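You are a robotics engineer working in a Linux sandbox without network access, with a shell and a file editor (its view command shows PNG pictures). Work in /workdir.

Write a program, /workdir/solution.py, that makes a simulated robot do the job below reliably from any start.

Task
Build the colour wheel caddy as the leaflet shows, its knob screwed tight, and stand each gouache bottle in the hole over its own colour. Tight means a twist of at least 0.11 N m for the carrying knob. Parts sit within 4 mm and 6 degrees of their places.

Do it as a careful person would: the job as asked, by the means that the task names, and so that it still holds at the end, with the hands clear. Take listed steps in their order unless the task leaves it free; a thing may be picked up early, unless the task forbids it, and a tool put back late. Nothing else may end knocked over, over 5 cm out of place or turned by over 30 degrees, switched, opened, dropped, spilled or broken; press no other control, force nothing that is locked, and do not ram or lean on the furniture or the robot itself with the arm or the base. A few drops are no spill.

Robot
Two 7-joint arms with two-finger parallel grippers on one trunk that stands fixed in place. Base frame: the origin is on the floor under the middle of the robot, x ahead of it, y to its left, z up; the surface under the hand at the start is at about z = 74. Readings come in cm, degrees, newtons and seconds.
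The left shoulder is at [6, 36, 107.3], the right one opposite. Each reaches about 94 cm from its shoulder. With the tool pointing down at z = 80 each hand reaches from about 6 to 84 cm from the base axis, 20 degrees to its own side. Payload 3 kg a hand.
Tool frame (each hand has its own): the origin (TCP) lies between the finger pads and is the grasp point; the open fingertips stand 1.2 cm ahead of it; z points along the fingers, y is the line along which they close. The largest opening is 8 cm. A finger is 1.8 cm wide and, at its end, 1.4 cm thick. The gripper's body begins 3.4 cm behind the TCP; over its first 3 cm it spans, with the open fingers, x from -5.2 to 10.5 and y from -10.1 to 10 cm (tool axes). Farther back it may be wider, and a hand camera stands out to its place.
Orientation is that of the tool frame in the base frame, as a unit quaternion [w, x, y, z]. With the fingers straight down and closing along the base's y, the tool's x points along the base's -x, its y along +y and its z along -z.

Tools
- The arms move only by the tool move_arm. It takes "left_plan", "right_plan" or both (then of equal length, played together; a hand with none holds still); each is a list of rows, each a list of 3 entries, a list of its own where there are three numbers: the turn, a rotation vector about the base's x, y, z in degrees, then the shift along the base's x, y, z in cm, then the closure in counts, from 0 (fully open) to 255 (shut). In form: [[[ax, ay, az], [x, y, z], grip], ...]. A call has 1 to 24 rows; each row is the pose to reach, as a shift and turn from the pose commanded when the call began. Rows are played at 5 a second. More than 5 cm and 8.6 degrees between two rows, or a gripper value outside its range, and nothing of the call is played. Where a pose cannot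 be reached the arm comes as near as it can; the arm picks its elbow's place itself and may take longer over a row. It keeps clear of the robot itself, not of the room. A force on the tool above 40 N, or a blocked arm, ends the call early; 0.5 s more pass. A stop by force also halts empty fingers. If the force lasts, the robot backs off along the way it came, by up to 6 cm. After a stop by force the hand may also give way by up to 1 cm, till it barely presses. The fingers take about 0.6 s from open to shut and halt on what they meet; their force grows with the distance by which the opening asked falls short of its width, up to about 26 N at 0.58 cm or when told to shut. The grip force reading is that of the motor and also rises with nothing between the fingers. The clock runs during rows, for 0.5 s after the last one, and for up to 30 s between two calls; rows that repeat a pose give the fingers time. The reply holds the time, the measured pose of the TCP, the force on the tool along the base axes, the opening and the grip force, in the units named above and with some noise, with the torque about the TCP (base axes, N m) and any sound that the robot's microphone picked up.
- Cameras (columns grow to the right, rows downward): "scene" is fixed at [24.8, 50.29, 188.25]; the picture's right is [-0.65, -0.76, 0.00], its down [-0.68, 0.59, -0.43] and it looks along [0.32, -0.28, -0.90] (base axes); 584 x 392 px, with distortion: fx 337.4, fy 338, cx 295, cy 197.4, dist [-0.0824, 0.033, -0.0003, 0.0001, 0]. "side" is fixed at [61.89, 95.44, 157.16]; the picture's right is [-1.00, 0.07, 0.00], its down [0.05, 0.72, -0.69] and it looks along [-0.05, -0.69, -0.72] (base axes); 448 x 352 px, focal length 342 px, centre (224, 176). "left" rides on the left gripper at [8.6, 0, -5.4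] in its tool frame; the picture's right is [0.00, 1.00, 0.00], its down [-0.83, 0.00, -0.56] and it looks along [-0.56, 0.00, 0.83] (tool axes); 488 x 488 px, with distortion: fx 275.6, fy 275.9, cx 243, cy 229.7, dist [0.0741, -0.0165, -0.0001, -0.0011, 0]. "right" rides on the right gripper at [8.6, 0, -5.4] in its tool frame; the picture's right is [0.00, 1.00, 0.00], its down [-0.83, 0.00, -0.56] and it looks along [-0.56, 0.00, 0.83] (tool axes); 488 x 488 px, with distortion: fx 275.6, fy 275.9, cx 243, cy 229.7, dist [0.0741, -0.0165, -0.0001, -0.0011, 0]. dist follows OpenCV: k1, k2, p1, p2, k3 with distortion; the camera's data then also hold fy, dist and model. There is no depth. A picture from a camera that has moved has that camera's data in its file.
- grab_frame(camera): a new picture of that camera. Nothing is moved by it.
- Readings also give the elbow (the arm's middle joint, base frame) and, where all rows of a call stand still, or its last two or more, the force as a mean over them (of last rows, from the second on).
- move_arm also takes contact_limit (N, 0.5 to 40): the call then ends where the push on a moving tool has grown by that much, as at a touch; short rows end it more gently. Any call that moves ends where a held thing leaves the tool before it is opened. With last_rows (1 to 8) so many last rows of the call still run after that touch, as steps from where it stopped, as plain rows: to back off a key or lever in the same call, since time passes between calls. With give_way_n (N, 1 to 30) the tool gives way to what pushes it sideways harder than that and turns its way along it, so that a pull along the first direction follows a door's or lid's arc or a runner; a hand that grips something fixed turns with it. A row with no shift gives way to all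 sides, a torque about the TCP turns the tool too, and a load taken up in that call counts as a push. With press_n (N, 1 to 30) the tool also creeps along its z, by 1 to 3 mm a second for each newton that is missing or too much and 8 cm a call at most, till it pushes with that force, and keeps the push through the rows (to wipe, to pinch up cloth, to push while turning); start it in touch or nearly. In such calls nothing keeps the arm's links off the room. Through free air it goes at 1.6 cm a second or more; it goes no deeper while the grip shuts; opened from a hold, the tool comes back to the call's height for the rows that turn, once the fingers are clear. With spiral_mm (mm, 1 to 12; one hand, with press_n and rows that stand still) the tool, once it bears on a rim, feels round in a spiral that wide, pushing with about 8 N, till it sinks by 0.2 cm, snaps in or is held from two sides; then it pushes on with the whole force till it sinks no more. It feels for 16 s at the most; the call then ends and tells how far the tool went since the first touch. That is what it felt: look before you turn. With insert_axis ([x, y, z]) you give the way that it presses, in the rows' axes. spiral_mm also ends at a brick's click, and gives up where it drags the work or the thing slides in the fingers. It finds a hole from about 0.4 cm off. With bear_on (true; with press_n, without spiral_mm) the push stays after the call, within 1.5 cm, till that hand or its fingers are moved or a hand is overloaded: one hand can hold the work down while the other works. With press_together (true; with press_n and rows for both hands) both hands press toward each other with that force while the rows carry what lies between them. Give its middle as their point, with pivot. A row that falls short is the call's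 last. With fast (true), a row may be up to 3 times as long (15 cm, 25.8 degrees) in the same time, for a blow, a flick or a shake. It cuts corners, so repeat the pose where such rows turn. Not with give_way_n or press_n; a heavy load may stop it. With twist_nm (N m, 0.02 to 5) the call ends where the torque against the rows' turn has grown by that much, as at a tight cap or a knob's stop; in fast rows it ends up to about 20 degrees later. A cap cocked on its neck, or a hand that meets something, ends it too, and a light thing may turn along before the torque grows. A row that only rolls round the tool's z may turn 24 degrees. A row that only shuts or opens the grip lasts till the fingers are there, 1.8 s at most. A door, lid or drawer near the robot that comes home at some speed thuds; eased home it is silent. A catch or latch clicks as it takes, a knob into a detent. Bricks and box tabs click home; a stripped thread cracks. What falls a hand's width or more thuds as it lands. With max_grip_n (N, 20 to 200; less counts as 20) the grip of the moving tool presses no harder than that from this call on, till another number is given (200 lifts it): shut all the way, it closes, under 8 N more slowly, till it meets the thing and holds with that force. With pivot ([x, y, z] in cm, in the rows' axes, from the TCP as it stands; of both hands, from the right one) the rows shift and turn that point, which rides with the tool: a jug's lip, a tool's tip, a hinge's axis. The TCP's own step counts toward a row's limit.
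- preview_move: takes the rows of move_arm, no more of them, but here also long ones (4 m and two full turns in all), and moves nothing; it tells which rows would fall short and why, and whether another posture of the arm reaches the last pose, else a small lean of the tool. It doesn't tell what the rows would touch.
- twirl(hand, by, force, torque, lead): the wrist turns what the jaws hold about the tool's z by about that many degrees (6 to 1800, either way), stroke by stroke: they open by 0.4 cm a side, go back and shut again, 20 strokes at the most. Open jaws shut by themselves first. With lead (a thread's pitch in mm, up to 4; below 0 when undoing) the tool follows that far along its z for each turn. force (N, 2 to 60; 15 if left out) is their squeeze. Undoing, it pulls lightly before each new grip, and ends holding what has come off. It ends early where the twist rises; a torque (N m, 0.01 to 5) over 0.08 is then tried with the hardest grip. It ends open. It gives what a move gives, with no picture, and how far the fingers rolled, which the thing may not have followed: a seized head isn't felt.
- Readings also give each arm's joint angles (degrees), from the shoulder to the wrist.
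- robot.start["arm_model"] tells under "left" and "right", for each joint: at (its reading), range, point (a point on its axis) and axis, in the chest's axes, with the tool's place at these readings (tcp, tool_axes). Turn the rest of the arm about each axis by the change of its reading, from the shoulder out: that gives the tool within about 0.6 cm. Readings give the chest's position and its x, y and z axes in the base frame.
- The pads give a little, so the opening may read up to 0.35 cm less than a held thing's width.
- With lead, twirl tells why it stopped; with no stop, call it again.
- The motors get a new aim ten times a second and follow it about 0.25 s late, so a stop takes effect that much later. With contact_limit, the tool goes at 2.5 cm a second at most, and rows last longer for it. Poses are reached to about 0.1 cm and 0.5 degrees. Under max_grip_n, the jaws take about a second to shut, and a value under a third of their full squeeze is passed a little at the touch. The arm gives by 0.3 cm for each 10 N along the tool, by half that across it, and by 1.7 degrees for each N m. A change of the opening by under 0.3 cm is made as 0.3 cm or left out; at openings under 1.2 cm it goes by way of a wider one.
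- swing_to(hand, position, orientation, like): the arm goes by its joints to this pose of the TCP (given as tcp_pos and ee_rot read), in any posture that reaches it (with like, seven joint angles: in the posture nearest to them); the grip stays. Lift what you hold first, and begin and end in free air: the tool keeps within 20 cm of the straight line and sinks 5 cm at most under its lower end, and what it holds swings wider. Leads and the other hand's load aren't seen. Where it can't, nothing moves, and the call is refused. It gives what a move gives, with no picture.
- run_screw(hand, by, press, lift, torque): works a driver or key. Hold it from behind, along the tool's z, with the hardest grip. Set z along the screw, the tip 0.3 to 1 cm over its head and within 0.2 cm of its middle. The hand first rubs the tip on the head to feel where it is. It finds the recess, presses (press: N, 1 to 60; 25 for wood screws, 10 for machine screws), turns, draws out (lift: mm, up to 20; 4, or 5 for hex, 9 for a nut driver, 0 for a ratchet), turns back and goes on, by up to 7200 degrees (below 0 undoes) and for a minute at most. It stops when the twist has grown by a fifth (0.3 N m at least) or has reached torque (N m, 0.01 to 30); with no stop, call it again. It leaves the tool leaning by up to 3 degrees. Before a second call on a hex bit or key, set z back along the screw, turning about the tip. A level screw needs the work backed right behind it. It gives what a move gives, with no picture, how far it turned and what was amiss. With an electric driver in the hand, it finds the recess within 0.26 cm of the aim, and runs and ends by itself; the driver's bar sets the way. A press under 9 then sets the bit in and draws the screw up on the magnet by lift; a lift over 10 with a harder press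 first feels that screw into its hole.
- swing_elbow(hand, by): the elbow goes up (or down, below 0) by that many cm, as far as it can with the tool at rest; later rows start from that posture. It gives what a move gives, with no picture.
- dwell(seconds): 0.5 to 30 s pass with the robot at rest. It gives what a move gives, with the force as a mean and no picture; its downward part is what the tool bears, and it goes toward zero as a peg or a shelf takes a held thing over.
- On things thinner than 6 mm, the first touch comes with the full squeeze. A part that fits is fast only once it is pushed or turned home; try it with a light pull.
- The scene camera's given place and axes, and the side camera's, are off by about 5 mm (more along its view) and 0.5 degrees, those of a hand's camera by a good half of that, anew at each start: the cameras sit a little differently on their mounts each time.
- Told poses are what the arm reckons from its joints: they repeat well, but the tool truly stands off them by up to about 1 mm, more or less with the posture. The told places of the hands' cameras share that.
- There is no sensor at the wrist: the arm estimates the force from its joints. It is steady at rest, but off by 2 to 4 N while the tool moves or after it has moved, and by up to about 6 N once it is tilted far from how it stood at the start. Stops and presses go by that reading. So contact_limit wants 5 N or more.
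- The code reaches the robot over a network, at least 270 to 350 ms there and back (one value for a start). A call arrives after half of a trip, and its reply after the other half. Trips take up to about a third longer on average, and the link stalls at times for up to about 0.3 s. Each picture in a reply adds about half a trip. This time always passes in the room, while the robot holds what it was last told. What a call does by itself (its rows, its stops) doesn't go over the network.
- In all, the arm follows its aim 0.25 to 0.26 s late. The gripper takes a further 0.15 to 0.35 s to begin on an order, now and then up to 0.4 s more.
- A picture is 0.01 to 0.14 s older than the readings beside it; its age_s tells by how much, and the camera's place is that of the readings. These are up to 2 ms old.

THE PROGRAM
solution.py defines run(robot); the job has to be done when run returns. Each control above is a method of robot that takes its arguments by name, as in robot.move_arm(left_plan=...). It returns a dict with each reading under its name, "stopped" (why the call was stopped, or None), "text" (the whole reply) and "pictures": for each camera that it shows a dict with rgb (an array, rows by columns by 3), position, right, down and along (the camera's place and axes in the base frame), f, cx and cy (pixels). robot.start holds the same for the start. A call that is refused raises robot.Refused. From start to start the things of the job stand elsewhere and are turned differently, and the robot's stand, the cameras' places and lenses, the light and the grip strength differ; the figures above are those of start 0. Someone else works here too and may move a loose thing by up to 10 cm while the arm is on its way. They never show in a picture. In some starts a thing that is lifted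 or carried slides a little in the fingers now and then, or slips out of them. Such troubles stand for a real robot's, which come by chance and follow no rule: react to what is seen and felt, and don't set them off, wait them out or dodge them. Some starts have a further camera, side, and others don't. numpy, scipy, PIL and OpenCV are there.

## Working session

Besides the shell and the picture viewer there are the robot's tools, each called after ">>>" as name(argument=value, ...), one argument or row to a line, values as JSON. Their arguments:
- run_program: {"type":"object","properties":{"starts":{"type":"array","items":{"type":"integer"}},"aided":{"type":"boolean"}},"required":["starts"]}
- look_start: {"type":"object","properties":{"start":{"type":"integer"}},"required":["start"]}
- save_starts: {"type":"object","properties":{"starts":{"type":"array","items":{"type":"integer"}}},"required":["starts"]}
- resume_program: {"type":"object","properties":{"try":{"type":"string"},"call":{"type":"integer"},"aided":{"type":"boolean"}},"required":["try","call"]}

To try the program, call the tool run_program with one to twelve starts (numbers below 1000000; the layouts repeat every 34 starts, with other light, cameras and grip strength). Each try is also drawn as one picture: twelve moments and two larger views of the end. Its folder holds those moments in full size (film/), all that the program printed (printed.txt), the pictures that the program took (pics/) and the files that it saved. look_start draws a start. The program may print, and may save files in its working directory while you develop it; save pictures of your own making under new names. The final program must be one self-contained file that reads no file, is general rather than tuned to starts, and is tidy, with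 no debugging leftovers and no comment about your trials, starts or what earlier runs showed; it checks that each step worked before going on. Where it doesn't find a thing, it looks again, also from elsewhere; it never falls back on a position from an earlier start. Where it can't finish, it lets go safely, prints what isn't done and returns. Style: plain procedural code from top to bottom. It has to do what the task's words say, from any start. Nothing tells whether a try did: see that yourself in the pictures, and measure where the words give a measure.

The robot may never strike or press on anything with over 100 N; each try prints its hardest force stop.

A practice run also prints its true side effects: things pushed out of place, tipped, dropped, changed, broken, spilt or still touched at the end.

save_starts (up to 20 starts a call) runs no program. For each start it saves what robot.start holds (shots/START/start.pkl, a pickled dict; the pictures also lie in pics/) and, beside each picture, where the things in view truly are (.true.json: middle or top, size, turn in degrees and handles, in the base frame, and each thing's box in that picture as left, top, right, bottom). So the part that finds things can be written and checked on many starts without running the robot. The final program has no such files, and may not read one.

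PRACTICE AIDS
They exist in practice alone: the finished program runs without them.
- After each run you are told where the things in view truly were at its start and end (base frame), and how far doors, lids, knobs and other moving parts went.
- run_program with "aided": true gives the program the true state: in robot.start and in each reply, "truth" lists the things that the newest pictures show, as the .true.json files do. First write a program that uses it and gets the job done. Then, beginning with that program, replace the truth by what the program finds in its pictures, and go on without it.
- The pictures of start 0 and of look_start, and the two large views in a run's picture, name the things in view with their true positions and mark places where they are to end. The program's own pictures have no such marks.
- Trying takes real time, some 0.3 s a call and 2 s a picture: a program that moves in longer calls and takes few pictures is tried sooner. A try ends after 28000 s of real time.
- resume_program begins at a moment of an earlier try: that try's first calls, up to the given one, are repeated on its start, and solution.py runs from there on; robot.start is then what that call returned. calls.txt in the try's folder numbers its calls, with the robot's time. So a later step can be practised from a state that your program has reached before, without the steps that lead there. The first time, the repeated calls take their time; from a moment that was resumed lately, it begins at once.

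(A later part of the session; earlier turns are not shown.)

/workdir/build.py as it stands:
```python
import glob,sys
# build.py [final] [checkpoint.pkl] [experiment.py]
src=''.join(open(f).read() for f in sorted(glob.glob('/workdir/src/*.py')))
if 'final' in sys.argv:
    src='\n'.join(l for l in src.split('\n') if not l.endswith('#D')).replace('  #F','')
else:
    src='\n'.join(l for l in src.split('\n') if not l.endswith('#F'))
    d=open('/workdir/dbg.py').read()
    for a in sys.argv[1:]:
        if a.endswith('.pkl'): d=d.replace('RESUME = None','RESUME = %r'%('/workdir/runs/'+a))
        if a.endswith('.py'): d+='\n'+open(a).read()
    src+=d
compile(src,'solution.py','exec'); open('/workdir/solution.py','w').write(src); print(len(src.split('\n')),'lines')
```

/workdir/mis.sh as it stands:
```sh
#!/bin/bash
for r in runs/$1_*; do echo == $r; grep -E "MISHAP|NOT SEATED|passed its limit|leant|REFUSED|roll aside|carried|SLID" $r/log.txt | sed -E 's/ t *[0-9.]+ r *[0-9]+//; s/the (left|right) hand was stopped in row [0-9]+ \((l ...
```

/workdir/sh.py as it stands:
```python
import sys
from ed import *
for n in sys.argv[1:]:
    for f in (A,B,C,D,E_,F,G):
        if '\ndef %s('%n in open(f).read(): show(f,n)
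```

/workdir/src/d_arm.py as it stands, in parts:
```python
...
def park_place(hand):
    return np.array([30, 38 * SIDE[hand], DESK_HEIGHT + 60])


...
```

```bash
cd /workdir && sed -i 's/np.array(\[30, 38 \* SIDE\[hand\], DESK_HEIGHT + 60\])/np.array([30, 36 * SIDE[hand], DESK_HEIGHT + 60])/' src/d_arm.py && python3 sh.py park_place && python3 build.py
```

```text
def park_place(hand):
    return np.array([30, 36 * SIDE[hand], DESK_HEIGHT + 60])

2359 lines
```

>>> run_program(
  starts=[272,288,289,290,291,292,293,300,303,305,306,310],
  aided=true,
)

```text
start 272: the program ran to its end; ended at 1635 s after 859 calls; force stops 0; side effects: none; picture: runs/063_start272/film.png
truly, at the start (base frame, cm): colour wheel base middle [62.1, 21.9, 79.4], turned 18.0 degrees; spacer pillar middle [35.8, 54.8, 76.8], turned 166.0 degrees; spacer pillar middle [41.1, 44.3, 76.8], turned -67.0 degrees; spacer pillar middle [32.6, 33.7, 76.8], turned 30.0 degrees; spacer pillar middle [44.1, 26.7, 74.8], turned 98.0 degrees; guide plate middle [66.3, 54.3, 75.7], turned -150.0 degrees; red gouache bottle middle [81.2, -5.7, 79.6], turned 145.0 degrees; orange gouache bottle middle [62.2, 5.6, 79.6], turned 154.0 degrees; yellow gouache bottle middle [65.2, -10.9, 79.6], turned 89.0 degrees; green gouache bottle middle [85.8, -18.5, 79.6], turned -27.0 degrees; teal gouache bottle middle [68.0, -28.1, 75.6], turned -175.0 degrees; blue gouache bottle middle [70.9, -0.8, 79.6], turned 101.0 degrees; purple gouache bottle middle [79.4, -11.9, 79.6], turned -36.0 degrees; pink gouache bottle middle [79.8, -26.4, 76.1], turned 15.0 degrees; carrying knob middle [59.3, -13.4, 76.2], turned 175.0 degrees; painted t-shirt middle [76.1, -34.2, 76.9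], its own corners (two of the hem, then the upper outer ends) [[74.7, -26.2, 74.2], [76.3, -33.4, 74.1], [66.9, -40.1, 74.1], [83.1, -27.8, 74.1]], the middle of its top edge [74.7, -42.8, 74.5], 21% lying open
truly, at the end (base frame, cm): colour wheel base middle [62.1, 21.9, 79.4], turned 18.0 degrees; spacer pillar middle [59.1, 23.4, 78.8], turned -86.0 degrees; spacer pillar middle [65.1, 20.4, 78.8], turned -99.0 degrees; spacer pillar middle [63.6, 24.9, 78.8], turned 58.0 degrees; spacer pillar middle [60.5, 18.9, 78.8], turned -35.0 degrees; guide plate middle [62.1, 21.9, 81.9], turned -162.0 degrees; red gouache bottle middle [60.0, 28.3, 80.9], turned 48.0 degrees; orange gouache bottle middle [56.1, 25.0, 80.9], turned 167.0 degrees; yellow gouache bottle middle [55.6, 19.8, 80.9], turned 76.0 degrees; green gouache bottle middle [59.0, 15.8, 80.9], turned 36.0 degrees; teal gouache bottle middle [64.1, 15.4, 80.9], turned 77.0 degrees; blue gouache bottle middle [68.1, 18.8, 80.9], turned 104.0 degrees; purple gouache bottle middle [68.6, 24.0, 80.9], turned -149.0 degrees; pink gouache bottle middle [65.2, 27.9, 80.9], turned -52.0 degrees; carrying knob middle [62.1, 21.9, 86.2], turned 63.0 degrees
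The caddy is built and filled.
built 14 calls 859 real 2484

start 288: the program ran to its end; ended at 1278 s after 669 calls; force stops 0; side effects: none; picture: runs/063_start288/film.png
truly, at the start (base frame, cm): colour wheel base middle [77.1, -2.7, 78.2], turned -174.0 degrees; spacer pillar middle [62.6, 42.4, 75.8], turned -173.0 degrees; spacer pillar middle [64.2, 21.6, 76.4], turned 72.0 degrees; spacer pillar middle [56.5, 28.1, 75.8], turned 129.0 degrees; spacer pillar middle [57.1, 13.4, 76.4], turned 85.0 degrees; guide plate middle [77.6, 27.8, 74.8], turned -100.0 degrees; red gouache bottle middle [85.9, -24.5, 78.4], turned -156.0 degrees; orange gouache bottle middle [69.8, -19.4, 78.4], turned -63.0 degrees; yellow gouache bottle middle [80.2, -39.7, 77.9], turned 110.0 degrees; green gouache bottle middle [85.1, -29.8, 78.4], turned 65.0 degrees; teal gouache bottle middle [75.6, -25.7, 78.4], turned -119.0 degrees; blue gouache bottle middle [76.2, -19.6, 78.4], turned 24.0 degrees; purple gouache bottle middle [68.6, -32.6, 78.4], turned 83.0 degrees; pink gouache bottle middle [69.6, -26.6, 78.4], turned 134.0 degrees; carrying knob middle [56.9, -26.9, 75.3], turned -105.0 degrees; caddy project board middle [71.9, 1.3, 74.0], turned -92.0 degrees
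truly, at the end (base frame, cm): colour wheel base middle [77.0, -2.5, 78.2], turned -168.0 degrees; spacer pillar middle [75.3, -5.1, 77.7], turned 66.0 degrees; spacer pillar middle [78.7, 0.2, 77.7], turned 14.0 degrees; spacer pillar middle [74.4, -0.8, 77.7], turned 126.0 degrees; spacer pillar middle [79.7, -4.2, 77.7], turned 173.0 degrees; guide plate middle [77.0, -2.5, 80.5], turned -168.0 degrees; red gouache bottle middle [78.3, -8.7, 79.6], turned -144.0 degrees; orange gouache bottle middle [82.3, -5.9, 79.6], turned -5.0 degrees; yellow gouache bottle middle [83.2, -1.1, 79.6], turned 138.0 degrees; green gouache bottle middle [80.4, 2.8, 79.6], turned 19.0 degrees; teal gouache bottle middle [75.6, 3.8, 79.6], turned -81.0 degrees; blue gouache bottle middle [71.7, 1.0, 79.6], turned 51.0 degrees; purple gouache bottle middle [70.7, -3.8, 79.6], turned 94.0 degrees; pink gouache bottle middle [73.6, -7.8, 79.6], turned -93.0 degrees; carrying knob middle [77.0, -2.5, 84.6], turned 105.0 degrees
The caddy is built and filled.
built 14 calls 669 real 1873

start 289: the program ran to its end; ended at 1724 s after 909 calls; force stops 0; side effects: none; picture: runs/063_start289/film.png
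truly, at the start (base frame, cm): colour wheel base middle [67.4, 0.3, 79.9], turned -92.0 degrees; spacer pillar middle [55.3, 35.4, 77.9], turned 178.0 degrees; spacer pillar middle [63.2, 31.5, 77.9], turned -172.0 degrees; spacer pillar middle [49.1, 21.5, 77.3], turned -71.0 degrees; spacer pillar middle [54.8, 15.5, 77.9], turned -138.0 degrees; guide plate middle [76.5, 26.0, 76.3], turned 178.0 degrees; red gouache bottle middle [91.6, -26.7, 76.2], turned -92.0 degrees; orange gouache bottle middle [74.3, -20.6, 80.0], turned -158.0 degrees; yellow gouache bottle middle [63.5, -25.1, 80.0], turned -92.0 degrees; green gouache bottle middle [78.2, -45.5, 76.6], turned -180.0 degrees; teal gouache bottle middle [65.5, -32.3, 80.0], turned -92.0 degrees; blue gouache bottle middle [83.9, -8.4, 80.0], turned 122.0 degrees; purple gouache bottle middle [76.1, -27.8, 80.0], turned 124.0 degrees; pink gouache bottle middle [91.3, -34.5, 76.2], turned -93.0 degrees; carrying knob middle [57.2, -25.8, 76.8], turned -36.0 degrees; caddy project board middle [69.3, 0.3, 75.5], turned -92.0 degrees
truly, at the end (base frame, cm): colour wheel base middle [67.4, 0.3, 79.9], turned -91.0 degrees; spacer pillar middle [65.1, -2.0, 79.2], turned 46.0 degrees; spacer pillar middle [69.7, -2.0, 79.3], turned 116.0 degrees; spacer pillar middle [65.2, 2.6, 79.3], turned 145.0 degrees; spacer pillar middle [69.8, 2.5, 79.3], turned -64.0 degrees; guide plate middle [67.4, 0.3, 82.2], turned 179.0 degrees; red gouache bottle middle [73.9, 0.1, 81.3], turned 180.0 degrees; orange gouache bottle middle [72.2, 4.9, 81.3], turned 141.0 degrees; yellow gouache bottle middle [67.6, 6.8, 81.3], turned -78.0 degrees; green gouache bottle middle [62.9, 5.1, 81.3], turned -41.0 degrees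; teal gouache bottle middle [60.8, 0.4, 81.3], turned -48.0 degrees; blue gouache bottle middle [62.7, -4.3, 81.3], turned 136.0 degrees; purple gouache bottle middle [67.2, -6.2, 81.3], turned 144.0 degrees; pink gouache bottle middle [72.0, -4.5, 81.3], turned 43.0 degrees; carrying knob middle [67.4, 0.3, 86.4], turned 45.0 degrees
The caddy is built and filled.
built 14 calls 909 real 2354

start 290: the program ran to its end; ended at 1565 s after 836 calls; force stops 0; side effects: none; picture: runs/063_start290/film.png
truly, at the start (base frame, cm): colour wheel base middle [73.7, 9.8, 79.3], turned 70.0 degrees; spacer pillar middle [44.4, 34.3, 76.9], turned 41.0 degrees; spacer pillar middle [52.4, 32.5, 76.9], turned -15.0 degrees; spacer pillar middle [48.1, 22.2, 76.9], turned -105.0 degrees; spacer pillar middle [54.2, 0.9, 77.4], turned -137.0 degrees; guide plate middle [69.8, 34.2, 75.8], turned 90.0 degrees; red gouache bottle middle [74.0, -22.0, 79.5], turned -82.0 degrees; orange gouache bottle middle [80.1, -8.8, 79.5], turned 164.0 degrees; yellow gouache bottle middle [66.5, -41.9, 75.7], turned -2.0 degrees; green gouache bottle middle [91.3, -35.5, 75.7], turned 87.0 degrees; teal gouache bottle middle [64.8, -29.4, 79.5], turned -93.0 degrees; blue gouache bottle middle [65.3, -11.4, 79.5], turned 159.0 degrees; purple gouache bottle middle [80.5, -27.6, 79.5], turned 95.0 degrees; pink gouache bottle middle [74.9, -28.8, 79.5], turned -98.0 degrees; carrying knob middle [58.0, -21.5, 76.3], turned -66.0 degrees; caddy project board middle [69.6, 2.4, 75.1], turned -91.0 degrees
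truly, at the end (base frame, cm): colour wheel base middle [73.8, 9.1, 79.3], turned 71.0 degrees; spacer pillar middle [72.4, 12.0, 78.7], turned -180.0 degrees; spacer pillar middle [71.0, 7.7, 78.8], turned 156.0 degrees; spacer pillar middle [75.2, 6.2, 78.7], turned 175.0 degrees; spacer pillar middle [76.7, 10.5, 78.7], turned 139.0 degrees; guide plate middle [73.8, 9.1, 81.7], turned -19.0 degrees; red gouache bottle middle [67.7, 11.2, 80.7], turned 64.0 degrees; orange gouache bottle middle [68.1, 6.3, 80.7], turned -154.0 degrees; yellow gouache bottle middle [71.8, 3.0, 80.7], turned -19.0 degrees; green gouache bottle middle [76.6, 3.3, 80.7], turned 27.0 degrees; teal gouache bottle middle [79.8, 7.0, 80.7], turned -25.0 degrees; blue gouache bottle middle [79.6, 11.9, 80.7], turned 96.0 degrees; purple gouache bottle middle [75.9, 15.2, 80.7], turned -126.0 degrees; pink gouache bottle middle [71.0, 14.9, 80.7], turned 13.0 degrees; carrying knob middle [73.8, 9.1, 85.8], turned -82.0 degrees
The caddy is built and filled.
built 14 calls 836 real 2250

start 291: the program ran to its end; ended at 2115 s after 1034 calls; force stops 0; side effects: none; picture: runs/063_start291/film.png
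truly, at the start (base frame, cm): colour wheel base middle [65.8, 22.5, 78.6], turned 92.0 degrees; spacer pillar middle [44.4, 45.1, 76.0], turned 55.0 degrees; spacer pillar middle [51.4, 33.8, 76.6], turned -26.0 degrees; spacer pillar middle [49.5, 42.6, 76.6], turned 119.0 degrees; spacer pillar middle [60.9, 1.0, 76.6], turned -24.0 degrees; guide plate middle [68.2, 51.5, 74.9], turned 20.0 degrees; red gouache bottle middle [92.5, -19.6, 74.8], turned 93.0 degrees; orange gouache bottle middle [80.8, 15.2, 78.8], turned -43.0 degrees; yellow gouache bottle middle [91.7, -10.9, 74.8], turned 92.0 degrees; green gouache bottle middle [79.8, -31.8, 75.3], turned -85.0 degrees; teal gouache bottle middle [69.0, -7.4, 78.8], turned 113.0 degrees; blue gouache bottle middle [79.5, 2.7, 78.8], turned 5.0 degrees; purple gouache bottle middle [78.6, -6.9, 78.8], turned -89.0 degrees; pink gouache bottle middle [65.3, -20.6, 78.8], turned -23.0 degrees; carrying knob middle [44.0, -7.5, 74.8], turned -16.0 degrees; caddy project board middle [67.5, 14.9, 74.1], turned -87.0 degrees
truly, at the end (base frame, cm): colour wheel base middle [65.9, 22.5, 78.6], turned 93.0 degrees; spacer pillar middle [63.6, 20.0, 78.0], turned -67.0 degrees; spacer pillar middle [68.4, 20.2, 78.0], turned -49.0 degrees; spacer pillar middle [68.1, 25.0, 78.0], turned 143.0 degrees; spacer pillar middle [63.4, 24.7, 78.0], turned -16.0 degrees; guide plate middle [65.9, 22.5, 81.0], turned 3.0 degrees; red gouache bottle middle [59.1, 22.2, 80.1], turned 12.0 degrees; orange gouache bottle middle [61.4, 17.5, 80.1], turned 66.0 degrees; yellow gouache bottle middle [66.2, 15.7, 80.1], turned 151.0 degrees; green gouache bottle middle [71.0, 18.0, 80.1], turned 136.0 degrees; teal gouache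 bottle middle [72.7, 22.9, 80.1], turned -168.0 degrees; blue gouache bottle middle [70.5, 27.6, 80.1], turned -96.0 degrees; purple gouache bottle middle [65.6, 29.3, 80.1], turned -134.0 degrees; pink gouache bottle middle [60.9, 27.0, 80.1], turned -14.0 degrees; carrying knob middle [65.9, 22.5, 85.4], turned -78.0 degrees
The caddy is built and filled.
built 14 calls 1034 real 2928

start 292: the program ran to its end; ended at 1961 s after 1030 calls; force stops 0; side effects: none; picture: runs/063_start292/film.png
truly, at the start (base frame, cm): colour wheel base middle [70.3, 18.3, 78.8], turned -84.0 degrees; spacer pillar middle [55.2, 55.5, 76.4], turned -106.0 degrees; spacer pillar middle [51.4, 45.6, 76.4], turned 69.0 degrees; spacer pillar middle [56.1, 37.3, 77.0], turned 96.0 degrees; spacer pillar middle [55.1, 5.0, 74.5], turned -79.0 degrees; guide plate middle [74.6, 54.6, 75.4], turned 42.0 degrees; red gouache bottle middle [79.3, -5.2, 79.0], turned -27.0 degrees; orange gouache bottle middle [84.9, 24.3, 79.0], turned 18.0 degrees; yellow gouache bottle middle [71.3, -13.5, 79.0], turned -111.0 degrees; green gouache bottle middle [89.8, -18.7, 78.5], turned -43.0 degrees; teal gouache bottle middle [69.5, 0.5, 79.0], turned -84.0 degrees; blue gouache bottle middle [81.0, 0.9, 79.0], turned -153.0 degrees; purple gouache bottle middle [80.4, -20.2, 78.5], turned -50.0 degrees; pink gouache bottle middle [88.7, -5.5, 79.0], turned -150.0 degrees; carrying knob middle [68.3, -6.0, 75.9], turned 164.0 degrees; caddy project board middle [72.2, 18.5, 74.7], turned -84.0 degrees
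truly, at the end (base frame, cm): colour wheel base middle [70.7, 18.4, 78.8], turned -82.0 degrees; spacer pillar middle [73.2, 16.5, 78.3], turned -158.0 degrees; spacer pillar middle [68.8, 15.9, 78.3], turned -44.0 degrees; spacer pillar middle [68.2, 20.3, 78.3], turned -111.0 degrees; spacer pillar middle [72.5, 20.9, 78.3], turned -111.0 degrees; guide plate middle [70.7, 18.4, 81.1], turned 8.0 degrees; red gouache bottle middle [77.0, 19.3, 80.2], turned -138.0 degrees; orange gouache bottle middle [74.5, 23.4, 80.2], turned -50.0 degrees; yellow gouache bottle middle [69.8, 24.7, 80.2], turned -70.0 degrees; green gouache bottle middle [65.6, 22.2, 80.2], turned -45.0 degrees; teal gouache bottle middle [64.5, 17.5, 80.2], turned -120.0 degrees; blue gouache bottle middle [66.9, 13.3, 80.2], turned -37.0 degrees; purple gouache bottle middle [71.6, 12.1, 80.2], turned 15.0 degrees; pink gouache bottle middle [75.8, 14.5, 80.2], turned 83.0 degrees; carrying knob middle [70.7, 18.4, 85.2], turned -147.0 degrees
The caddy is built and filled.
built 14 calls 1030 real 2658

start 293: the program ran to its end; ended at 1584 s after 819 calls; force stops 0; side effects: none; picture: runs/063_start293/film.png
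truly, at the start (base frame, cm): colour wheel base middle [64.9, 12.6, 79.2], turned -90.0 degrees; spacer pillar middle [46.1, 51.5, 76.7], turned -54.0 degrees; spacer pillar middle [57.7, 29.1, 77.3], turned 149.0 degrees; spacer pillar middle [48.4, 31.5, 76.7], turned -38.0 degrees; spacer pillar middle [48.7, 8.5, 76.7], turned -91.0 degrees; guide plate middle [69.1, 36.4, 75.6], turned -89.0 degrees; red gouache bottle middle [83.0, -12.5, 79.4], turned -169.0 degrees; orange gouache bottle middle [82.3, -1.6, 79.4], turned -81.0 degrees; yellow gouache bottle middle [74.9, -30.7, 78.8], turned 50.0 degrees; green gouache bottle middle [83.0, -33.8, 75.5], turned -177.0 degrees; teal gouache bottle middle [70.4, -13.6, 79.4], turned 176.0 degrees; blue gouache bottle middle [79.2, 11.4, 79.4], turned 38.0 degrees; purple gouache bottle middle [90.9, -26.0, 75.5], turned -91.0 degrees; pink gouache bottle middle [65.1, -21.7, 79.4], turned 172.0 degrees; carrying knob middle [56.3, -12.0, 76.1], turned 14.0 degrees; painted t-shirt middle [72.9, -43.4, 77.1], its own corners (two of the hem, then the upper outer ends) [[72.3, -35.5, 74.1], [73.3, -42.6, 74.1], [63.1, -48.4, 74.0], [80.5, -37.7, 74.0]], the middle of its top edge [70.8, -51.8, 74.4], 20% lying open
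truly, at the end (base frame, cm): colour wheel base middle [65.0, 12.8, 79.2], turned -89.0 degrees; spacer pillar middle [67.4, 10.5, 78.6], turned -98.0 degrees; spacer pillar middle [62.5, 15.1, 78.6], turned -75.0 degrees; spacer pillar middle [62.6, 10.4, 78.6], turned -138.0 degrees; spacer pillar middle [67.3, 15.3, 78.6], turned -40.0 degrees; guide plate middle [65.0, 12.8, 81.7], turned -89.0 degrees; red gouache bottle middle [71.7, 12.9, 80.7], turned -88.0 degrees; orange gouache bottle middle [69.6, 17.7, 80.7], turned 161.0 degrees; yellow gouache bottle middle [64.8, 19.6, 80.7], turned -113.0 degrees; green gouache bottle middle [60.2, 17.5, 80.7], turned 64.0 degrees; teal gouache bottle middle [58.3, 12.7, 80.7], turned -168.0 degrees; blue gouache bottle middle [60.3, 8.0, 80.7], turned 100.0 degrees; purple gouache bottle middle [65.2, 6.2, 80.7], turned 19.0 degrees; pink gouache bottle middle [69.8, 8.2, 80.7], turned -112.0 degrees; carrying knob middle [65.0, 12.8, 85.9], turned -14.0 degrees
The caddy is built and filled.
built 14 calls 819 real 2212

start 300: the program ran to its end; ended at 1508 s after 795 calls; force stops 0; side effects: none; picture: runs/063_start300/film.png
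truly, at the start (base frame, cm): colour wheel base middle [65.4, -4.9, 79.1], turned -95.0 degrees; spacer pillar middle [49.7, 37.0, 76.6], turned -99.0 degrees; spacer pillar middle [61.5, 36.6, 76.6], turned -32.0 degrees; spacer pillar middle [48.2, 18.6, 76.6], turned -155.0 degrees; spacer pillar middle [44.9, -17.2, 76.6], turned -29.0 degrees; guide plate middle [76.6, 25.0, 75.5], turned -6.0 degrees; red gouache bottle middle [64.9, -37.4, 79.3], turned 26.0 degrees; orange gouache bottle middle [69.4, -24.2, 79.3], turned -165.0 degrees; yellow gouache bottle middle [72.5, -35.2, 79.3], turned 62.0 degrees; green gouache bottle middle [61.7, -50.3, 75.4], turned -5.0 degrees; teal gouache bottle middle [61.2, -18.5, 79.3], turned 30.0 degrees; blue gouache bottle middle [82.2, -10.1, 79.3], turned 148.0 degrees; purple gouache bottle middle [80.9, -34.4, 79.3], turned -128.0 degrees; pink gouache bottle middle [64.9, -50.6, 76.1], turned 178.0 degrees; carrying knob middle [50.9, -28.9, 76.0], turned -79.0 degrees; caddy project board middle [67.4, -5.0, 74.7], turned -95.0 degrees
truly, at the end (base frame, cm): colour wheel base middle [65.7, -5.0, 79.1], turned -95.0 degrees; spacer pillar middle [67.8, -7.5, 78.5], turned -169.0 degrees; spacer pillar middle [63.5, -2.4, 78.5], turned -38.0 degrees; spacer pillar middle [63.1, -7.1, 78.5], turned 105.0 degrees; spacer pillar middle [68.2, -2.8, 78.5], turned -89.0 degrees; guide plate middle [65.7, -5.0, 81.5], turned -4.0 degrees; red gouache bottle middle [72.4, -5.6, 80.6], turned -23.0 degrees; orange gouache bottle middle [70.7, -0.7, 80.6], turned -95.0 degrees; yellow gouache bottle middle [66.2, 1.7, 80.6], turned 147.0 degrees; green gouache bottle middle [61.4, 0.1, 80.6], turned -86.0 degrees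; teal gouache bottle middle [59.0, -4.4, 80.6], turned 55.0 degrees; blue gouache bottle middle [60.5, -9.3, 80.6], turned 164.0 degrees; purple gouache bottle middle [65.1, -11.7, 80.6], turned -88.0 degrees; pink gouache bottle middle [70.0, -10.1, 80.6], turned 95.0 degrees; carrying knob middle [65.7, -5.0, 85.8], turned -7.0 degrees
The caddy is built and filled.
built 14 calls 795 real 2268

start 303: the program ran to its end; ended at 1681 s after 874 calls; force stops 0; side effects: none; picture: runs/063_start303/film.png
truly, at the start (base frame, cm): colour wheel base middle [67.3, 3.7, 80.3], turned -95.0 degrees; spacer pillar middle [56.2, 38.7, 78.3], turned -169.0 degrees; spacer pillar middle [47.2, 24.4, 77.7], turned 44.0 degrees; spacer pillar middle [52.1, 29.5, 75.7], turned -93.0 degrees; spacer pillar middle [52.4, 20.9, 77.7], turned -45.0 degrees; guide plate middle [75.3, 39.4, 76.6], turned -90.0 degrees; red gouache bottle middle [71.6, -29.4, 80.4], turned -89.0 degrees; orange gouache bottle middle [81.3, -11.8, 80.4], turned -110.0 degrees; yellow gouache bottle middle [80.8, -36.1, 80.4], turned 9.0 degrees; green gouache bottle middle [80.6, -28.7, 80.4], turned -126.0 degrees; teal gouache bottle middle [67.7, -20.4, 80.4], turned -47.0 degrees; blue gouache bottle middle [82.8, -5.2, 80.4], turned -103.0 degrees; purple gouache bottle middle [62.3, -33.4, 80.4], turned 3.0 degrees; pink gouache bottle middle [58.2, -40.5, 76.6], turned 170.0 degrees; carrying knob middle [39.8, -11.1, 76.6], turned 122.0 degrees; painted t-shirt middle [68.7, -50.6, 77.9], its own corners (two of the hem, then the upper outer ends) [[69.2, -42.5, 75.1], [68.9, -50.1, 75.1], [58.6, -54.4, 75.1], [77.0, -45.8, 75.1]], the middle of its top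 edge [65.8, -58.7, 75.5], 21% lying open
truly, at the end (base frame, cm): colour wheel base middle [67.3, 4.2, 80.3], turned -97.0 degrees; spacer pillar middle [69.9, 6.2, 79.7], turned -136.0 degrees; spacer pillar middle [65.3, 6.7, 79.7], turned -103.0 degrees; spacer pillar middle [69.3, 1.6, 79.7], turned -176.0 degrees; spacer pillar middle [64.7, 2.1, 79.6], turned -72.0 degrees; guide plate middle [67.3, 4.2, 82.7], turned 173.0 degrees; red gouache bottle middle [73.9, 3.4, 81.7], turned -97.0 degrees; orange gouache bottle middle [72.5, 8.3, 81.7], turned -62.0 degrees; yellow gouache bottle middle [68.1, 10.8, 81.7], turned 78.0 degrees; green gouache bottle middle [63.3, 9.3, 82.5], turned -104.0 degrees; teal gouache bottle middle [67.7, -20.3, 80.4], turned -47.0 degrees; blue gouache bottle middle [82.8, -5.2, 80.4], turned -103.0 degrees; purple gouache bottle middle [62.4, -33.3, 80.4], turned 3.0 degrees; pink gouache bottle middle [58.2, -40.5, 76.6], turned 170.0 degrees; carrying knob middle [67.3, 4.2, 86.9], turned 76.0 degrees
Not done: green, pink, purple, blue, teal
built 9 calls 874 real 2264

start 305: the program ran to its end; ended at 1719 s after 909 calls; force stops 0; side effects: none; picture: runs/063_start305/film.png
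truly, at the start (base frame, cm): colour wheel base middle [79.6, 9.8, 79.6], turned 94.0 degrees; spacer pillar middle [57.0, 43.9, 77.2], turned 35.0 degrees; spacer pillar middle [56.1, 29.7, 77.2], turned 0.0 degrees; spacer pillar middle [57.2, 24.2, 77.2], turned -115.0 degrees; spacer pillar middle [49.9, -5.1, 77.2], turned 165.0 degrees; guide plate middle [77.9, 39.9, 76.1], turned 36.0 degrees; red gouache bottle middle [92.8, -27.6, 76.0], turned -94.0 degrees; orange gouache bottle middle [77.4, -10.4, 79.8], turned -175.0 degrees; yellow gouache bottle middle [68.6, -27.1, 79.8], turned -137.0 degrees; green gouache bottle middle [79.8, -22.5, 79.8], turned 15.0 degrees; teal gouache bottle middle [73.4, -20.8, 79.8], turned -50.0 degrees; blue gouache bottle middle [71.5, -12.7, 79.8], turned 22.0 degrees; purple gouache bottle middle [86.2, -20.2, 79.8], turned -40.0 degrees; pink gouache bottle middle [76.7, -33.2, 79.8], turned 123.0 degrees; carrying knob middle [62.1, -17.3, 76.6], turned 44.0 degrees; caddy project board middle [73.0, 3.3, 75.4], turned -92.0 degrees
truly, at the end (base frame, cm): colour wheel base middle [79.8, 9.8, 79.6], turned 97.0 degrees; spacer pillar middle [77.8, 7.3, 79.0], turned -72.0 degrees; spacer pillar middle [77.3, 11.8, 79.0], turned 12.0 degrees; spacer pillar middle [82.2, 7.8, 79.0], turned -158.0 degrees; spacer pillar middle [81.7, 12.3, 79.0], turned 82.0 degrees; guide plate middle [79.8, 9.8, 81.9], turned 7.0 degrees; red gouache bottle middle [73.5, 9.0, 81.0], turned -102.0 degrees; orange gouache bottle middle [75.9, 4.8, 81.0], turned -93.0 degrees; yellow gouache bottle middle [80.6, 3.5, 81.0], turned -102.0 degrees; green gouache bottle middle [84.8, 5.8, 81.0], turned -144.0 degrees; teal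 gouache bottle middle [86.1, 10.6, 81.0], turned -44.0 degrees; blue gouache bottle middle [83.8, 14.8, 81.0], turned -46.0 degrees; purple gouache bottle middle [79.0, 16.1, 81.0], turned -18.0 degrees; pink gouache bottle middle [74.9, 13.7, 81.0], turned -141.0 degrees; carrying knob middle [79.8, 9.8, 85.9], turned 35.0 degrees
The caddy is built and filled.
built 14 calls 909 real 2302

start 306: the program ran to its end; ended at 2010 s after 1031 calls; force stops 0; side effects: none; picture: runs/063_start306/film.png
truly, at the start (base frame, cm): colour wheel base middle [62.1, 21.9, 79.4], turned 18.0 degrees; spacer pillar middle [35.8, 54.8, 76.8], turned 166.0 degrees; spacer pillar middle [41.1, 44.3, 76.8], turned -67.0 degrees; spacer pillar middle [32.6, 33.7, 76.8], turned 30.0 degrees; spacer pillar middle [44.1, 26.7, 74.8], turned 98.0 degrees; guide plate middle [66.3, 54.3, 75.7], turned -150.0 degrees; red gouache bottle middle [81.2, -5.7, 79.6], turned 145.0 degrees; orange gouache bottle middle [62.2, 5.6, 79.6], turned 154.0 degrees; yellow gouache bottle middle [65.2, -10.9, 79.6], turned 89.0 degrees; green gouache bottle middle [85.8, -18.5, 79.6], turned -27.0 degrees; teal gouache bottle middle [68.0, -28.1, 75.6], turned -175.0 degrees; blue gouache bottle middle [70.9, -0.8, 79.6], turned 101.0 degrees; purple gouache bottle middle [79.4, -11.9, 79.6], turned -36.0 degrees; pink gouache bottle middle [79.8, -26.4, 76.1], turned 15.0 degrees; carrying knob middle [59.3, -13.4, 76.2], turned 175.0 degrees; caddy project board middle [64.8, 18.9, 74.9], turned -84.0 degrees
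truly, at the end (base frame, cm): colour wheel base middle [62.3, 22.0, 79.4], turned 21.0 degrees; spacer pillar middle [59.2, 23.4, 78.8], turned -83.0 degrees; spacer pillar middle [63.7, 25.1, 78.8], turned -88.0 degrees; spacer pillar middle [65.4, 20.6, 78.8], turned 12.0 degrees; spacer pillar middle [60.9, 18.9, 78.8], turned -174.0 degrees; guide plate middle [62.3, 22.0, 81.9], turned -159.0 degrees; red gouache bottle middle [59.9, 28.3, 80.9], turned 91.0 degrees; orange gouache bottle middle [56.1, 24.7, 80.9], turned 170.0 degrees; yellow gouache bottle middle [56.0, 19.6, 80.9], turned 79.0 degrees; green gouache bottle middle [59.5, 15.8, 80.9], turned 39.0 degrees; teal gouache bottle middle [64.8, 15.7, 80.9], turned 75.0 degrees; blue gouache bottle middle [68.5, 19.2, 80.9], turned 106.0 degrees; purple gouache bottle middle [68.6, 24.4, 80.9], turned -145.0 degrees; pink gouache bottle middle [65.1, 28.2, 80.9], turned -48.0 degrees; carrying knob middle [62.3, 22.0, 86.2], turned 54.0 degrees
The caddy is built and filled.
built 14 calls 1031 real 2754

start 310: the program ran to its end; ended at 1558 s after 810 calls; force stops 0; side effects: none; picture: runs/063_start310/film.png
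truly, at the start (base frame, cm): colour wheel base middle [71.2, -0.2, 79.1], turned -96.0 degrees; spacer pillar middle [61.3, 34.4, 77.2], turned 52.0 degrees; spacer pillar middle [53.0, 20.2, 76.7], turned -49.0 degrees; spacer pillar middle [57.4, 19.3, 76.7], turned -127.0 degrees; spacer pillar middle [56.1, 6.0, 76.7], turned 89.0 degrees; guide plate middle [78.0, 25.9, 75.6], turned 71.0 degrees; red gouache bottle middle [75.9, -44.4, 76.0], turned 11.0 degrees; orange gouache bottle middle [82.8, -16.0, 79.3], turned 41.0 degrees; yellow gouache bottle middle [76.6, -27.0, 79.3], turned -179.0 degrees; green gouache bottle middle [67.1, -34.9, 79.3], turned -46.0 degrees; teal gouache bottle middle [66.6, -17.7, 79.3], turned -96.0 degrees; blue gouache bottle middle [75.4, -18.2, 79.3], turned -105.0 degrees; purple gouache bottle middle [93.1, -32.1, 75.5], turned -95.0 degrees; pink gouache bottle middle [71.7, -26.0, 79.3], turned -108.0 degrees; carrying knob middle [58.2, -25.1, 76.1], turned 111.0 degrees; caddy project board middle [73.0, -0.4, 74.9], turned -96.0 degrees
truly, at the end (base frame, cm): colour wheel base middle [69.3, -0.4, 79.1], turned -88.0 degrees; spacer pillar middle [67.0, 1.7, 78.5], turned 3.0 degrees; spacer pillar middle [71.5, 1.9, 78.5], turned -138.0 degrees; spacer pillar middle [71.6, -2.6, 78.5], turned -50.0 degrees; spacer pillar middle [67.1, -2.8, 78.5], turned 6.0 degrees; guide plate middle [69.2, -0.5, 81.4], turned 2.0 degrees; red gouache bottle middle [75.6, -0.2, 80.5], turned -119.0 degrees; orange gouache bottle middle [73.6, 4.2, 80.5], turned 162.0 degrees; yellow gouache bottle middle [69.0, 6.0, 80.5], turned -71.0 degrees; green gouache bottle middle [64.5, 3.9, 80.5], turned 120.0 degrees;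 teal gouache bottle middle [62.9, -0.6, 80.5], turned -109.0 degrees; blue gouache bottle middle [64.8, -5.1, 80.5], turned 16.0 degrees; purple gouache bottle middle [69.5, -6.8, 80.5], turned 68.0 degrees; pink gouache bottle middle [73.9, -4.8, 80.5], turned -31.0 degrees; carrying knob middle [69.3, -0.4, 85.5], turned -147.0 degrees
The caddy is built and filled.
built 14 calls 810 real 2159
```

```bash
cd /workdir && ./mis.sh 063 130; grep -c TIGHT runs/063*/log.txt | tr '\n' ' '; n=$(grep -n "PLAN bottle green" runs/063_start303/log.txt | head -1 | cut -d: -f1); tail -n +$n runs/063_start303/log.txt | grep -v -E " look |swing_to|travel|stock|follow bottle (teal|blue|purple|pink)" | cut -c1-230 | head -70
```

```text
== runs/063_start272
== runs/063_start288
  87 carried [-6.   -2.01 -0.  ] [-5.98 -2.02  0.06]
 651 carried [5.64 2.02 0.  ] [5.51 2.1  0.06]
== runs/063_start289
  97 MISHAP the pillar has slipped out of the fingers
 637 hold bottle SLID 0.20 [-0.08  0.02  0.04] turn [0.   1.44 0.11] score 0.71/0.62 gain 0.44/-0.20 TRUE[green e[ 0.06 -0.09 -0.1
 754 hold bottle SLID 2.05 [0.74 0.01 1.89] turn [-0.01 -0.97  0.01] score 0.71/0.66 gain 0.48/-0.30 TRUE[purple e[ 0.07 -0.02  1.
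 827 hold bottle SLID 0.33 [-0.04  0.    0.11] turn [-0.02 -2.38  0.07] score 0.67/0.66 gain 0.40/-0.14 TRUE[pink e[ 0.01 -0.03 -0
 860 hold bottle SLID 0.47 [ 0.04 -0.01  0.12] turn [0.11 3.93 0.37] score 0.69/0.70 gain 0.26/-0.55 TRUE[pink e[-0.06 -0.04 -0.05
== runs/063_start290
== runs/063_start291
 441 MISHAP the bottle has slipped out of the fingers
 590 hold bottle SLID 0.68 [ 0.11 -0.04  0.34] turn [ 0.04 -3.53 -0.89] score 0.64/0.39 gain 0.42/-0.24 TRUE[green e[ 0.03 -0.03  
 645 MISHAP the bottle has slipped out of the fingers
 764 MISHAP the bottle has slipped out of the fingers
 821 REFUSED [  17.   59.    0.   64.  -16.   29. -153.] [46. 40.  0. 86. 21. 77. 37.] [16.8, 58.6, 0.8, 64.2, -17.0, 29.0, -152.1
== runs/063_start292
 470 MISHAP the bottle has slipped out of the fingers
 500 REFUSED [  30.   54.    0.   58.   -7.   48. -161.] [ 9. 47.  0. 64. 18. 79. 57.] [29.1, 54.1, 1.5, 58.3, -8.5, 48.4, -160.6]
 501 REFUSED [  30.   54.    0.   58.   -7.   48. -161.] [ 19.  51.   0.  61.   5.  64. -52.] [29.1, 54.1, 1.5, 58.3, -8.5, 48.4, 
 690 MISHAP the bottle has slipped out of the fingers
 718 hold bottle SLID 2.15 [ 0.5  -0.03  1.98] turn [ 0.36 -2.53 -0.14] score 0.62/0.60 gain 0.45/-0.37 TRUE[purple e[-0.05  0.12 
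 819 MISHAP the bottle does not go in
 861 MISHAP the bottle has slipped out of the fingers
 947 PLAN roll aside bottle pink [ 89.34 -11.34  75.8 ] {'cost': (-10.97930558511701), 'hand': 'right', 'P': ([90.79, -9.7 , 77.7 
== runs/063_start293
 131 hold pillar SLID 0.09 [-0.03  0.    0.08] turn [0.11 0.11 0.06] score 0.68/0.78 gain 0.22/-0.34 TRUE[spacer e[-0.   -0.05  0.
 161 hold pillar SLID 0.09 [-0.01 -0.02  0.09] turn [-0.   -0.01 -0.  ] score 0.76/0.77 gain 0.40/-0.43 TRUE[spacer e[ 0.   -0.04 
 400 REFUSED [ -2.  48.   0.  49.  20. 105.  44.] [ 50.  54.  -0.  44. -30.  78. -96.] [-2.3, 48.0, 0.7, 49.0, 19.8, 105.0, 44.5]
 402 REFUSED [ 24.  51.  -0.  46.  -5.  91. -26.] [ 50.  54.  -0.  44. -30.  78. -96.] [23.7, 50.8, 0.6, 46.7, -5.5, 91.1, -25.6]
 503 MISHAP the bottle has slipped out of the fingers
 539 MISHAP the bottle has slipped out of the fingers
 576 hold bottle SLID 0.63 [-0.38 -0.    0.25] turn [-0.    2.83 -0.01] score 0.61/0.78 gain 0.37/-0.62 TRUE[green e[0.09 0.08 0.4
 696 hold bottle SLID 0.63 [-0.16  0.01  0.58] turn [-0.13  0.72 -0.02] score 0.75/0.78 gain 0.38/-0.35 TRUE[blue e[ 0.03 -0.    0
== runs/063_start300
 477 PLAN roll aside bottle green [ 61.78 -50.36  75.37] {'cost': (-8.691283834960627), 'hand': 'right', 'P': ([ 61.91, -48.79,  7
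 494 PLAN roll aside bottle green [ 60.36 -50.18  75.37] {'cost': (-9.841419018166228), 'hand': 'right', 'P': ([ 62.08, -48.74,  7
== runs/063_start303
 113 MISHAP a pillar nearby may have moved
 174 hold pillar SLID 0.05 [ 0.01 -0.01  0.04] turn [ 0.07 -0.23  0.04] score 0.73/0.78 gain 0.31/-0.38 TRUE[spacer e[0.07 0.04 0.
 244 hold pillar SLID 2.03 [-0.61 -0.05  1.92] turn [-0.16 -0.44 -0.06] score 0.66/0.56 gain 0.51/-0.63 TRUE[spacer e[ 0.12 -0.53 
 489 hold bottle SLID 2.08 [-0.36 -0.02  2.04] turn [ 0.19 -0.11  0.03] score 0.73/0.67 gain 0.49/-0.18 TRUE[green e[0.06 0.07 2.0
 494 MISHAP the bottle has slipped out of the fingers
== runs/063_start305
  86 carried [-4.95  3.16 -0.  ] [-4.97  3.11  0.03]
 145 hold pillar SLID 2.34 [-1.3  -0.05  1.93] turn [-0.26  0.81 -0.15] score 0.70/0.78 gain 0.61/-0.59 TRUE[spacer e[-0.05 -0.04 
 214 hold pillar SLID 0.97 [-0.15  0.01  0.95] turn [ 0.52 -0.56  0.1 ] score 0.78/0.63 gain 0.44/-0.44 TRUE[spacer e[ 0.01 -0.02 
 496 MISHAP the bottle has slipped out of the fingers
 567 MISHAP the bottle has slipped out of the fingers
 892 carried [ 4.52 -3.24  0.  ] [ 4.61 -3.26  0.05]
== runs/063_start306
  99 hold pillar SLID 2.06 [-1.46 -0.    1.45] turn [ 0.22 -0.09  0.2 ] score 0.69/0.70 gain 0.42/-0.49 TRUE[spacer e[-0.02  0.03 
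 127 MISHAP the pillar has slipped out of the fingers
 194 hold pillar SLID 0.16 [-0.02  0.02 -0.11] turn [-0.   -0.91  0.11] score 0.72/0.64 gain 0.49/-0.41 TRUE[spacer e[ 0.02 -0.01 
 262 hold pillar SLID 1.03 [-0.07 -0.01  0.78] turn [ 0.4  -7.29  0.26] score 0.73/0.56 gain 0.57/-0.59 TRUE[spacer e[-0.05 -0.44 
 329 hold pillar SLID 0.11 [0.   0.01 0.06] turn [ 0.07 -1.22  0.04] score 0.59/0.52 gain 0.15/-0.31 TRUE[spacer e[-0.01 -0.    0.
 646 MISHAP the bottle has slipped out of the fingers
 881 hold bottle SLID 0.42 [-0.09  0.    0.19] turn [-0.01  2.41 -0.02] score 0.72/0.68 gain 0.37/-0.49 TRUE[teal e[ 0.14 -0.12  0
== runs/063_start310
  86 carried [-2.01 -0.05 -0.  ] [-2.05 -0.08  0.03]
 405 MISHAP a bottle nearby may have moved
 536 hold bottle SLID 0.13 [-0.07  0.02 -0.08] turn [-0.    0.21 -0.12] score 0.66/0.72 gain 0.36/-0.36 TRUE[red e[ 0.06 -0.01 -0.
runs/063_start272/log.txt:0 runs/063_start288/log.txt:0 runs/063_start289/log.txt:0 runs/063_start290/log.txt:0 runs/063_start291/log.txt:0 runs/063_start292/log.txt:0 runs/063_start293/log.txt:0 runs/063_start300/log.txt:0 runs/063_start303/log.txt:0 runs/063_start305/log.txt:0 runs/063_start306/log.txt:0 runs/063_start310/log.txt:0  477 t 920.0 r1446 PLAN bottle green [ 80.7  -28.67  80.42] tilt 0 right ((9.0, 10, 0, 1.8), (60)) cost 1.3 green [63.21  9.44 76.81] 0.0
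 478 t 925.3 r1449 move_arm {} r [72.46, 8.29, 98.29] F [0.64, 0.38, 0.96] w 7.96  
 480 t 927.8 r1451 follow bottle green [ 80.62 -28.69  80.46] moved [-0.08 -0.02  0.04] tilt 0.0 score 0.70 TRUE[green e[0.02 0.01 0.06] tilt 0.0/0]
 480 t 927.8 r1451 follow bottle yellow [ 80.8  -36.05  80.5 ] moved [-0.13  0.02  0.11] tilt 0.0 score 0.82 TRUE[yellow e[-0.   -0.05  0.1 ] tilt 0.0/0]
 481 t 930.8 r1453 move_arm {} r [80.58, -28.74, 87.49] F [-0.4, 0.4, 1.8] w 4.26  
 482 t 930.8 r1454 follow bottle green [ 80.61 -28.69  80.48] moved [-0.01 -0.    0.02] tilt 0.0 score 0.70 TRUE[green e[0.01 0.01 0.08] tilt 0.0/0]
 483 t 934.4 r1456 move_arm {'contact_limit': 9} r [80.65, -28.74, 84.43] F [1.1, 1.0, 1.1] w 4.26  
 484 t 934.4 r1456 at grip [-0.01  0.01 -0.  ] 0.65 TRUE[green e[0.01 0.02 0.08] tilt 0.0/0] tcp err [ 0.04 -0.05  0.03]
 485 t 937.2 r1460 move_arm {} r [80.65, -28.73, 84.47] F [0.81, 0.98, 1.08] w 2.38  
 487 t 939.0 r1464 move_arm {} r [80.62, -28.74, 86.42] F [1.6, -0.4, 1.0] w 2.26  
 488 t 940.3 r1466 move_arm {} r [80.61, -28.76, 90.42] F [0.7, 0.0, -0.1] w 2.25  
 489 t 940.3 r1468 hold bottle same 0.06 TRUE[green e[0.06 0.07 2.03] tilt 0.0/0]
 489 t 940.3 r1470 hold bottle SLID 2.08 [-0.36 -0.02  2.04] turn [ 0.19 -0.11  0.03] score 0.73/0.67 gain 0.49/-0.18 TRUE[green e[0.06 0.07 2.03] tilt 0.0/0]
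 489 t 940.3 r1470 release cost 0.10
 490 t 944.5 r1473 move_arm {} r [80.59, -28.74, 103.37] F [0.4, 0.6, 0.0] w 2.25  
 492 t 949.3 r1478 move_arm {} r [63.18, 9.54, 97.0] F [1.9, 0.8, 1.8] w 2.25  
 493 t 949.3 r1479 hold bottle same 0.96 TRUE[green e[0.02 0.08 0.  ] tilt 0.2/0]
 493 t 949.3 r1479 plate [0.04 0.01 0.04] -0.01 score 0.92 144
 493 t 949.3 r1479 base [ 0.02 -0.02  0.04] -0.20 score 0.87 37 TRUE[colour e[ 0.02 -0.01 -0.06] tilt 0.0/0]
 494 t 951.6 r1481 move_arm {'contact_limit': 8} r [63.2, 9.43, 95.33] F [1.9, 1.1, 1.5] w 0.0 STOP stopped in row 3 (right hand): the held thing left the tool; the commanded pose is now the measured one 
 494 t 951.6 r1481 MISHAP the bottle has slipped out of the fingers at call 494
 494 t 951.6 r1481 CHECKPOINT ['orange']
 495 t 953.8 r1483 move_arm {} r [63.19, 9.43, 95.3] F [1.95, 1.18, 1.52] w 8.0  
 509 t 983.6 r1506 plate [-0.01  0.06 -0.06] 0.31 score 0.74 524
 509 t 983.6 r1506 base [-0.03  0.02 -0.05] 0.04 score 0.74 140 TRUE[colour e[-0.01  0.01 -0.11] tilt 0.0/0]
 509 t 983.6 r1506 seated? red [ 0.03  0.   -0.03] tilt 0.3 score 0.82 212 TRUE[red e[ 0.    0.   -0.04] tilt 0.3/0]
 509 t 983.6 r1507 seated? orange [ 0.08 -0.03 -0.02] tilt 0.4 score 0.79 211 TRUE[orange e[ 0.1  -0.04 -0.03] tilt 0.4/0]
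 509 t 983.6 r1508 seated? yellow [ 0.05  0.01 -0.  ] tilt 0.5 score 0.18 500 TRUE[orange e[-4.34  2.5  -0.02] tilt 0.5/0]
 509 t 983.6 r1509 seated? green [ 0.06 -0.03  0.  ] tilt 1.0 score 0.26 513 TRUE[green e[-0.03  0.11 -0.81] tilt 1.0/13]
 509 t 983.6 r1509 seated? teal [-0.03 -0.01 -0.04] tilt 1.3 score 0.20 505 TRUE[green e[-2.62 -4.29 -0.85] tilt 1.3/13]
 509 t 983.6 r1510 seated? blue [-0.01 -0.01 -0.32] tilt 1.1 score 0.18 472 TRUE[green e[-1.25 -9.18 -1.13] tilt 1.1/13]
 509 t 983.6 r1510 seated? purple [-0.01  0.02  1.22] tilt 1.6 score 0.17 512 TRUE[red e[-7.43 -5.75  1.21] tilt 1.6/0]
 509 t 983.6 r1511 seated? pink [-0.01 -0.06  0.  ] tilt 1.2 score 0.18 484 TRUE[red e[-2.54 -4.48 -0.01] tilt 1.2/0]
 509 t 983.6 r1524 CHECKPOINT ['orange']
 509 t 983.6 r1525 PLAN bottle yellow [ 80.8  -36.05  80.5 ] tilt 0 right ((9.0, 10, 0, 1.8), (60)) cost 1.5 yellow [68.1  10.79 76.79] 0.0
 511 t1000.1 r1534 follow bottle yellow [ 80.84 -36.02  80.43] moved [ 0.05  0.03 -0.07] tilt 0.0 score 0.79 TRUE[yellow e[ 0.04 -0.02  0.03] tilt 0.0/0]
 512 t1002.5 r1536 move_arm {} r [80.78, -36.03, 87.41] F [1.4, -0.1, 1.2] w 4.3  
 513 t1002.5 r1536 follow bottle yellow [ 80.84 -36.04  80.49] moved [ 0.   -0.02  0.06] tilt 0.0 score 0.71 TRUE[yellow e[ 0.04 -0.04  0.09] tilt 0.0/0]
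 514 t1006.1 r1538 move_arm {'contact_limit': 9} r [80.82, -36.0, 84.46] F [1.9, -0.6, 1.6] w 4.3  
 515 t1006.1 r1539 at grip [-0.    0.02  0.01] 0.65 TRUE[yellow e[ 0.04 -0.03  0.09] tilt 0.0/0] tcp err [-0.02  0.04  0.06]
 516 t1009.0 r1543 move_arm {} r [80.82, -36.0, 84.48] F [1.94, -0.63, 1.81] w 2.39  
 518 t1010.8 r1547 move_arm {} r [80.83, -36.02, 86.38] F [0.9, -0.1, 0.6] w 2.39  
 519 t1012.0 r1549 move_arm {} r [80.8, -36.02, 90.43] F [1.1, 0.3, 0.5] w 2.39  
 520 t1012.0 r1550 hold bottle same 0.96 TRUE[yellow e[0.03 0.05 0.03] tilt 0.1/0]
 520 t1012.0 r1550 release cost 0.92
 521 t1014.1 r1551 move_arm {} r [80.84, -36.05, 101.34] F [1.0, 0.0, -0.2] w 2.39  
 523 t1017.4 r1554 move_arm {} r [68.12, 10.75, 95.1] F [0.4, 0.3, 1.0] w 2.39  
 524 t1017.4 r1555 hold bottle same 0.92 TRUE[yellow e[0.03 0.02 0.  ] tilt 0.1/0]
 524 t1017.4 r1555 plate [0.02 0.   0.02] 0.13 score 0.82 145
 524 t1017.4 r1555 base [-0.01 -0.04  0.03] -0.09 score 0.79 28 TRUE[colour e[-0.02 -0.03 -0.09] tilt 0.0/0]
 525 t1019.5 r1557 move_arm {'contact_limit': 8} r [68.12, 10.75, 93.19] F [1.0, 0.7, 1.0] w 2.39  
 526 t1021.0 r1558 move_arm {'contact_limit': 8} r [68.12, 10.75, 92.25] F [1.1, 0.7, 1.7] w 2.39  
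 527 t1021.0 r1560 hold bottle same 0.97 TRUE[yellow e[0.02 0.03 0.07] tilt 0.1/0]
 527 t1021.0 r1560 plate [0.02 0.04 0.  ] 0.24 score 0.73 119
 527 t1021.0 r1560 base [-0.02 -0.01  0.01] 0.07 score 0.68 17 TRUE[colour e[-0.04 -0.04 -0.08] tilt 0.0/0]
 528 t1022.8 r1561 move_arm {'contact_limit': 8} r [68.1, 10.84, 91.86] F [1.0, 0.4, 1.0] w 2.39  
 529 t1024.0 r1562 move_arm {'contact_limit': 8} r [68.07, 10.81, 91.47] F [0.1, 0.3, -0.1] w 2.39  
 530 t1029.6 r1567 move_arm {'contact_limit': 6} r [68.04, 10.76, 88.82] F [0.7, -0.1, 1.0] w 2.39  
 531 t1035.3 r1572 move_arm {'contact_limit': 6} r [68.03, 10.73, 86.23] F [0.8, 0.2, 1.6] w 2.39  
 532 t1038.2 r1577 move_arm {'contact_limit': 6} r [68.12, 10.81, 85.76] F [0.5, 0.1, 1.1] w 2.39 STOP stopped in row 10 (right hand): the force on the tool changed by as much as was asked; the commanded pose now lies on the row's
 533 t1040.0 r1581 move_arm {'contact_limit': 6} r [68.12, 10.82, 85.76] F [0.5, 0.0, 0.9] w 2.39 STOP stopped in row 5 (right hand): the force on the tool changed by as much as was asked; the commanded pose now lies on the row's 
 533 t1040.0 r1581 feel [0. 0. 0.] at [0.04 0.04 0.04] tool [ 0.01 -0.06] [0.5, 0.0, 0.9]
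 534 t1041.9 r1586 move_arm {} r [68.12, 10.82, 85.76] F [0.58, 0.27, 0.73] w 3.39  
 535 t1043.3 r1586 move_arm {} r [68.18, 10.79, 88.2] F [1.1, 0.6, 1.8] w 3.39  
 536 t1044.6 r1587 move_arm {} r [68.17, 10.76, 91.72] F [0.9, 0.6, 1.4] w 3.39  
 538 t1046.3 r1589 move_arm {} r [68.12, 10.78, 97.72] F [2.6, 0.6, 1.0] w 3.39  
 539 t1046.3 r1590 plate [ 0.07  0.08 -0.  ] 0.19 score 0.78 262
 539 t1046.3 r1590 base [ 0.03  0.03 -0.  ] -0.10 score 0.75 52 TRUE[colour e[-0.01 -0.01 -0.08] tilt 0.0/0]
 539 t1046.3 r1590 seated? yellow [-0.01  0.05 -0.01] tilt 0.1 score 0.72 144 TRUE[yellow e[0.01 0.02 0.01] tilt 0.1/0]
 539 t1046.3 r1590 CHECKPOINT ['yellow']
```

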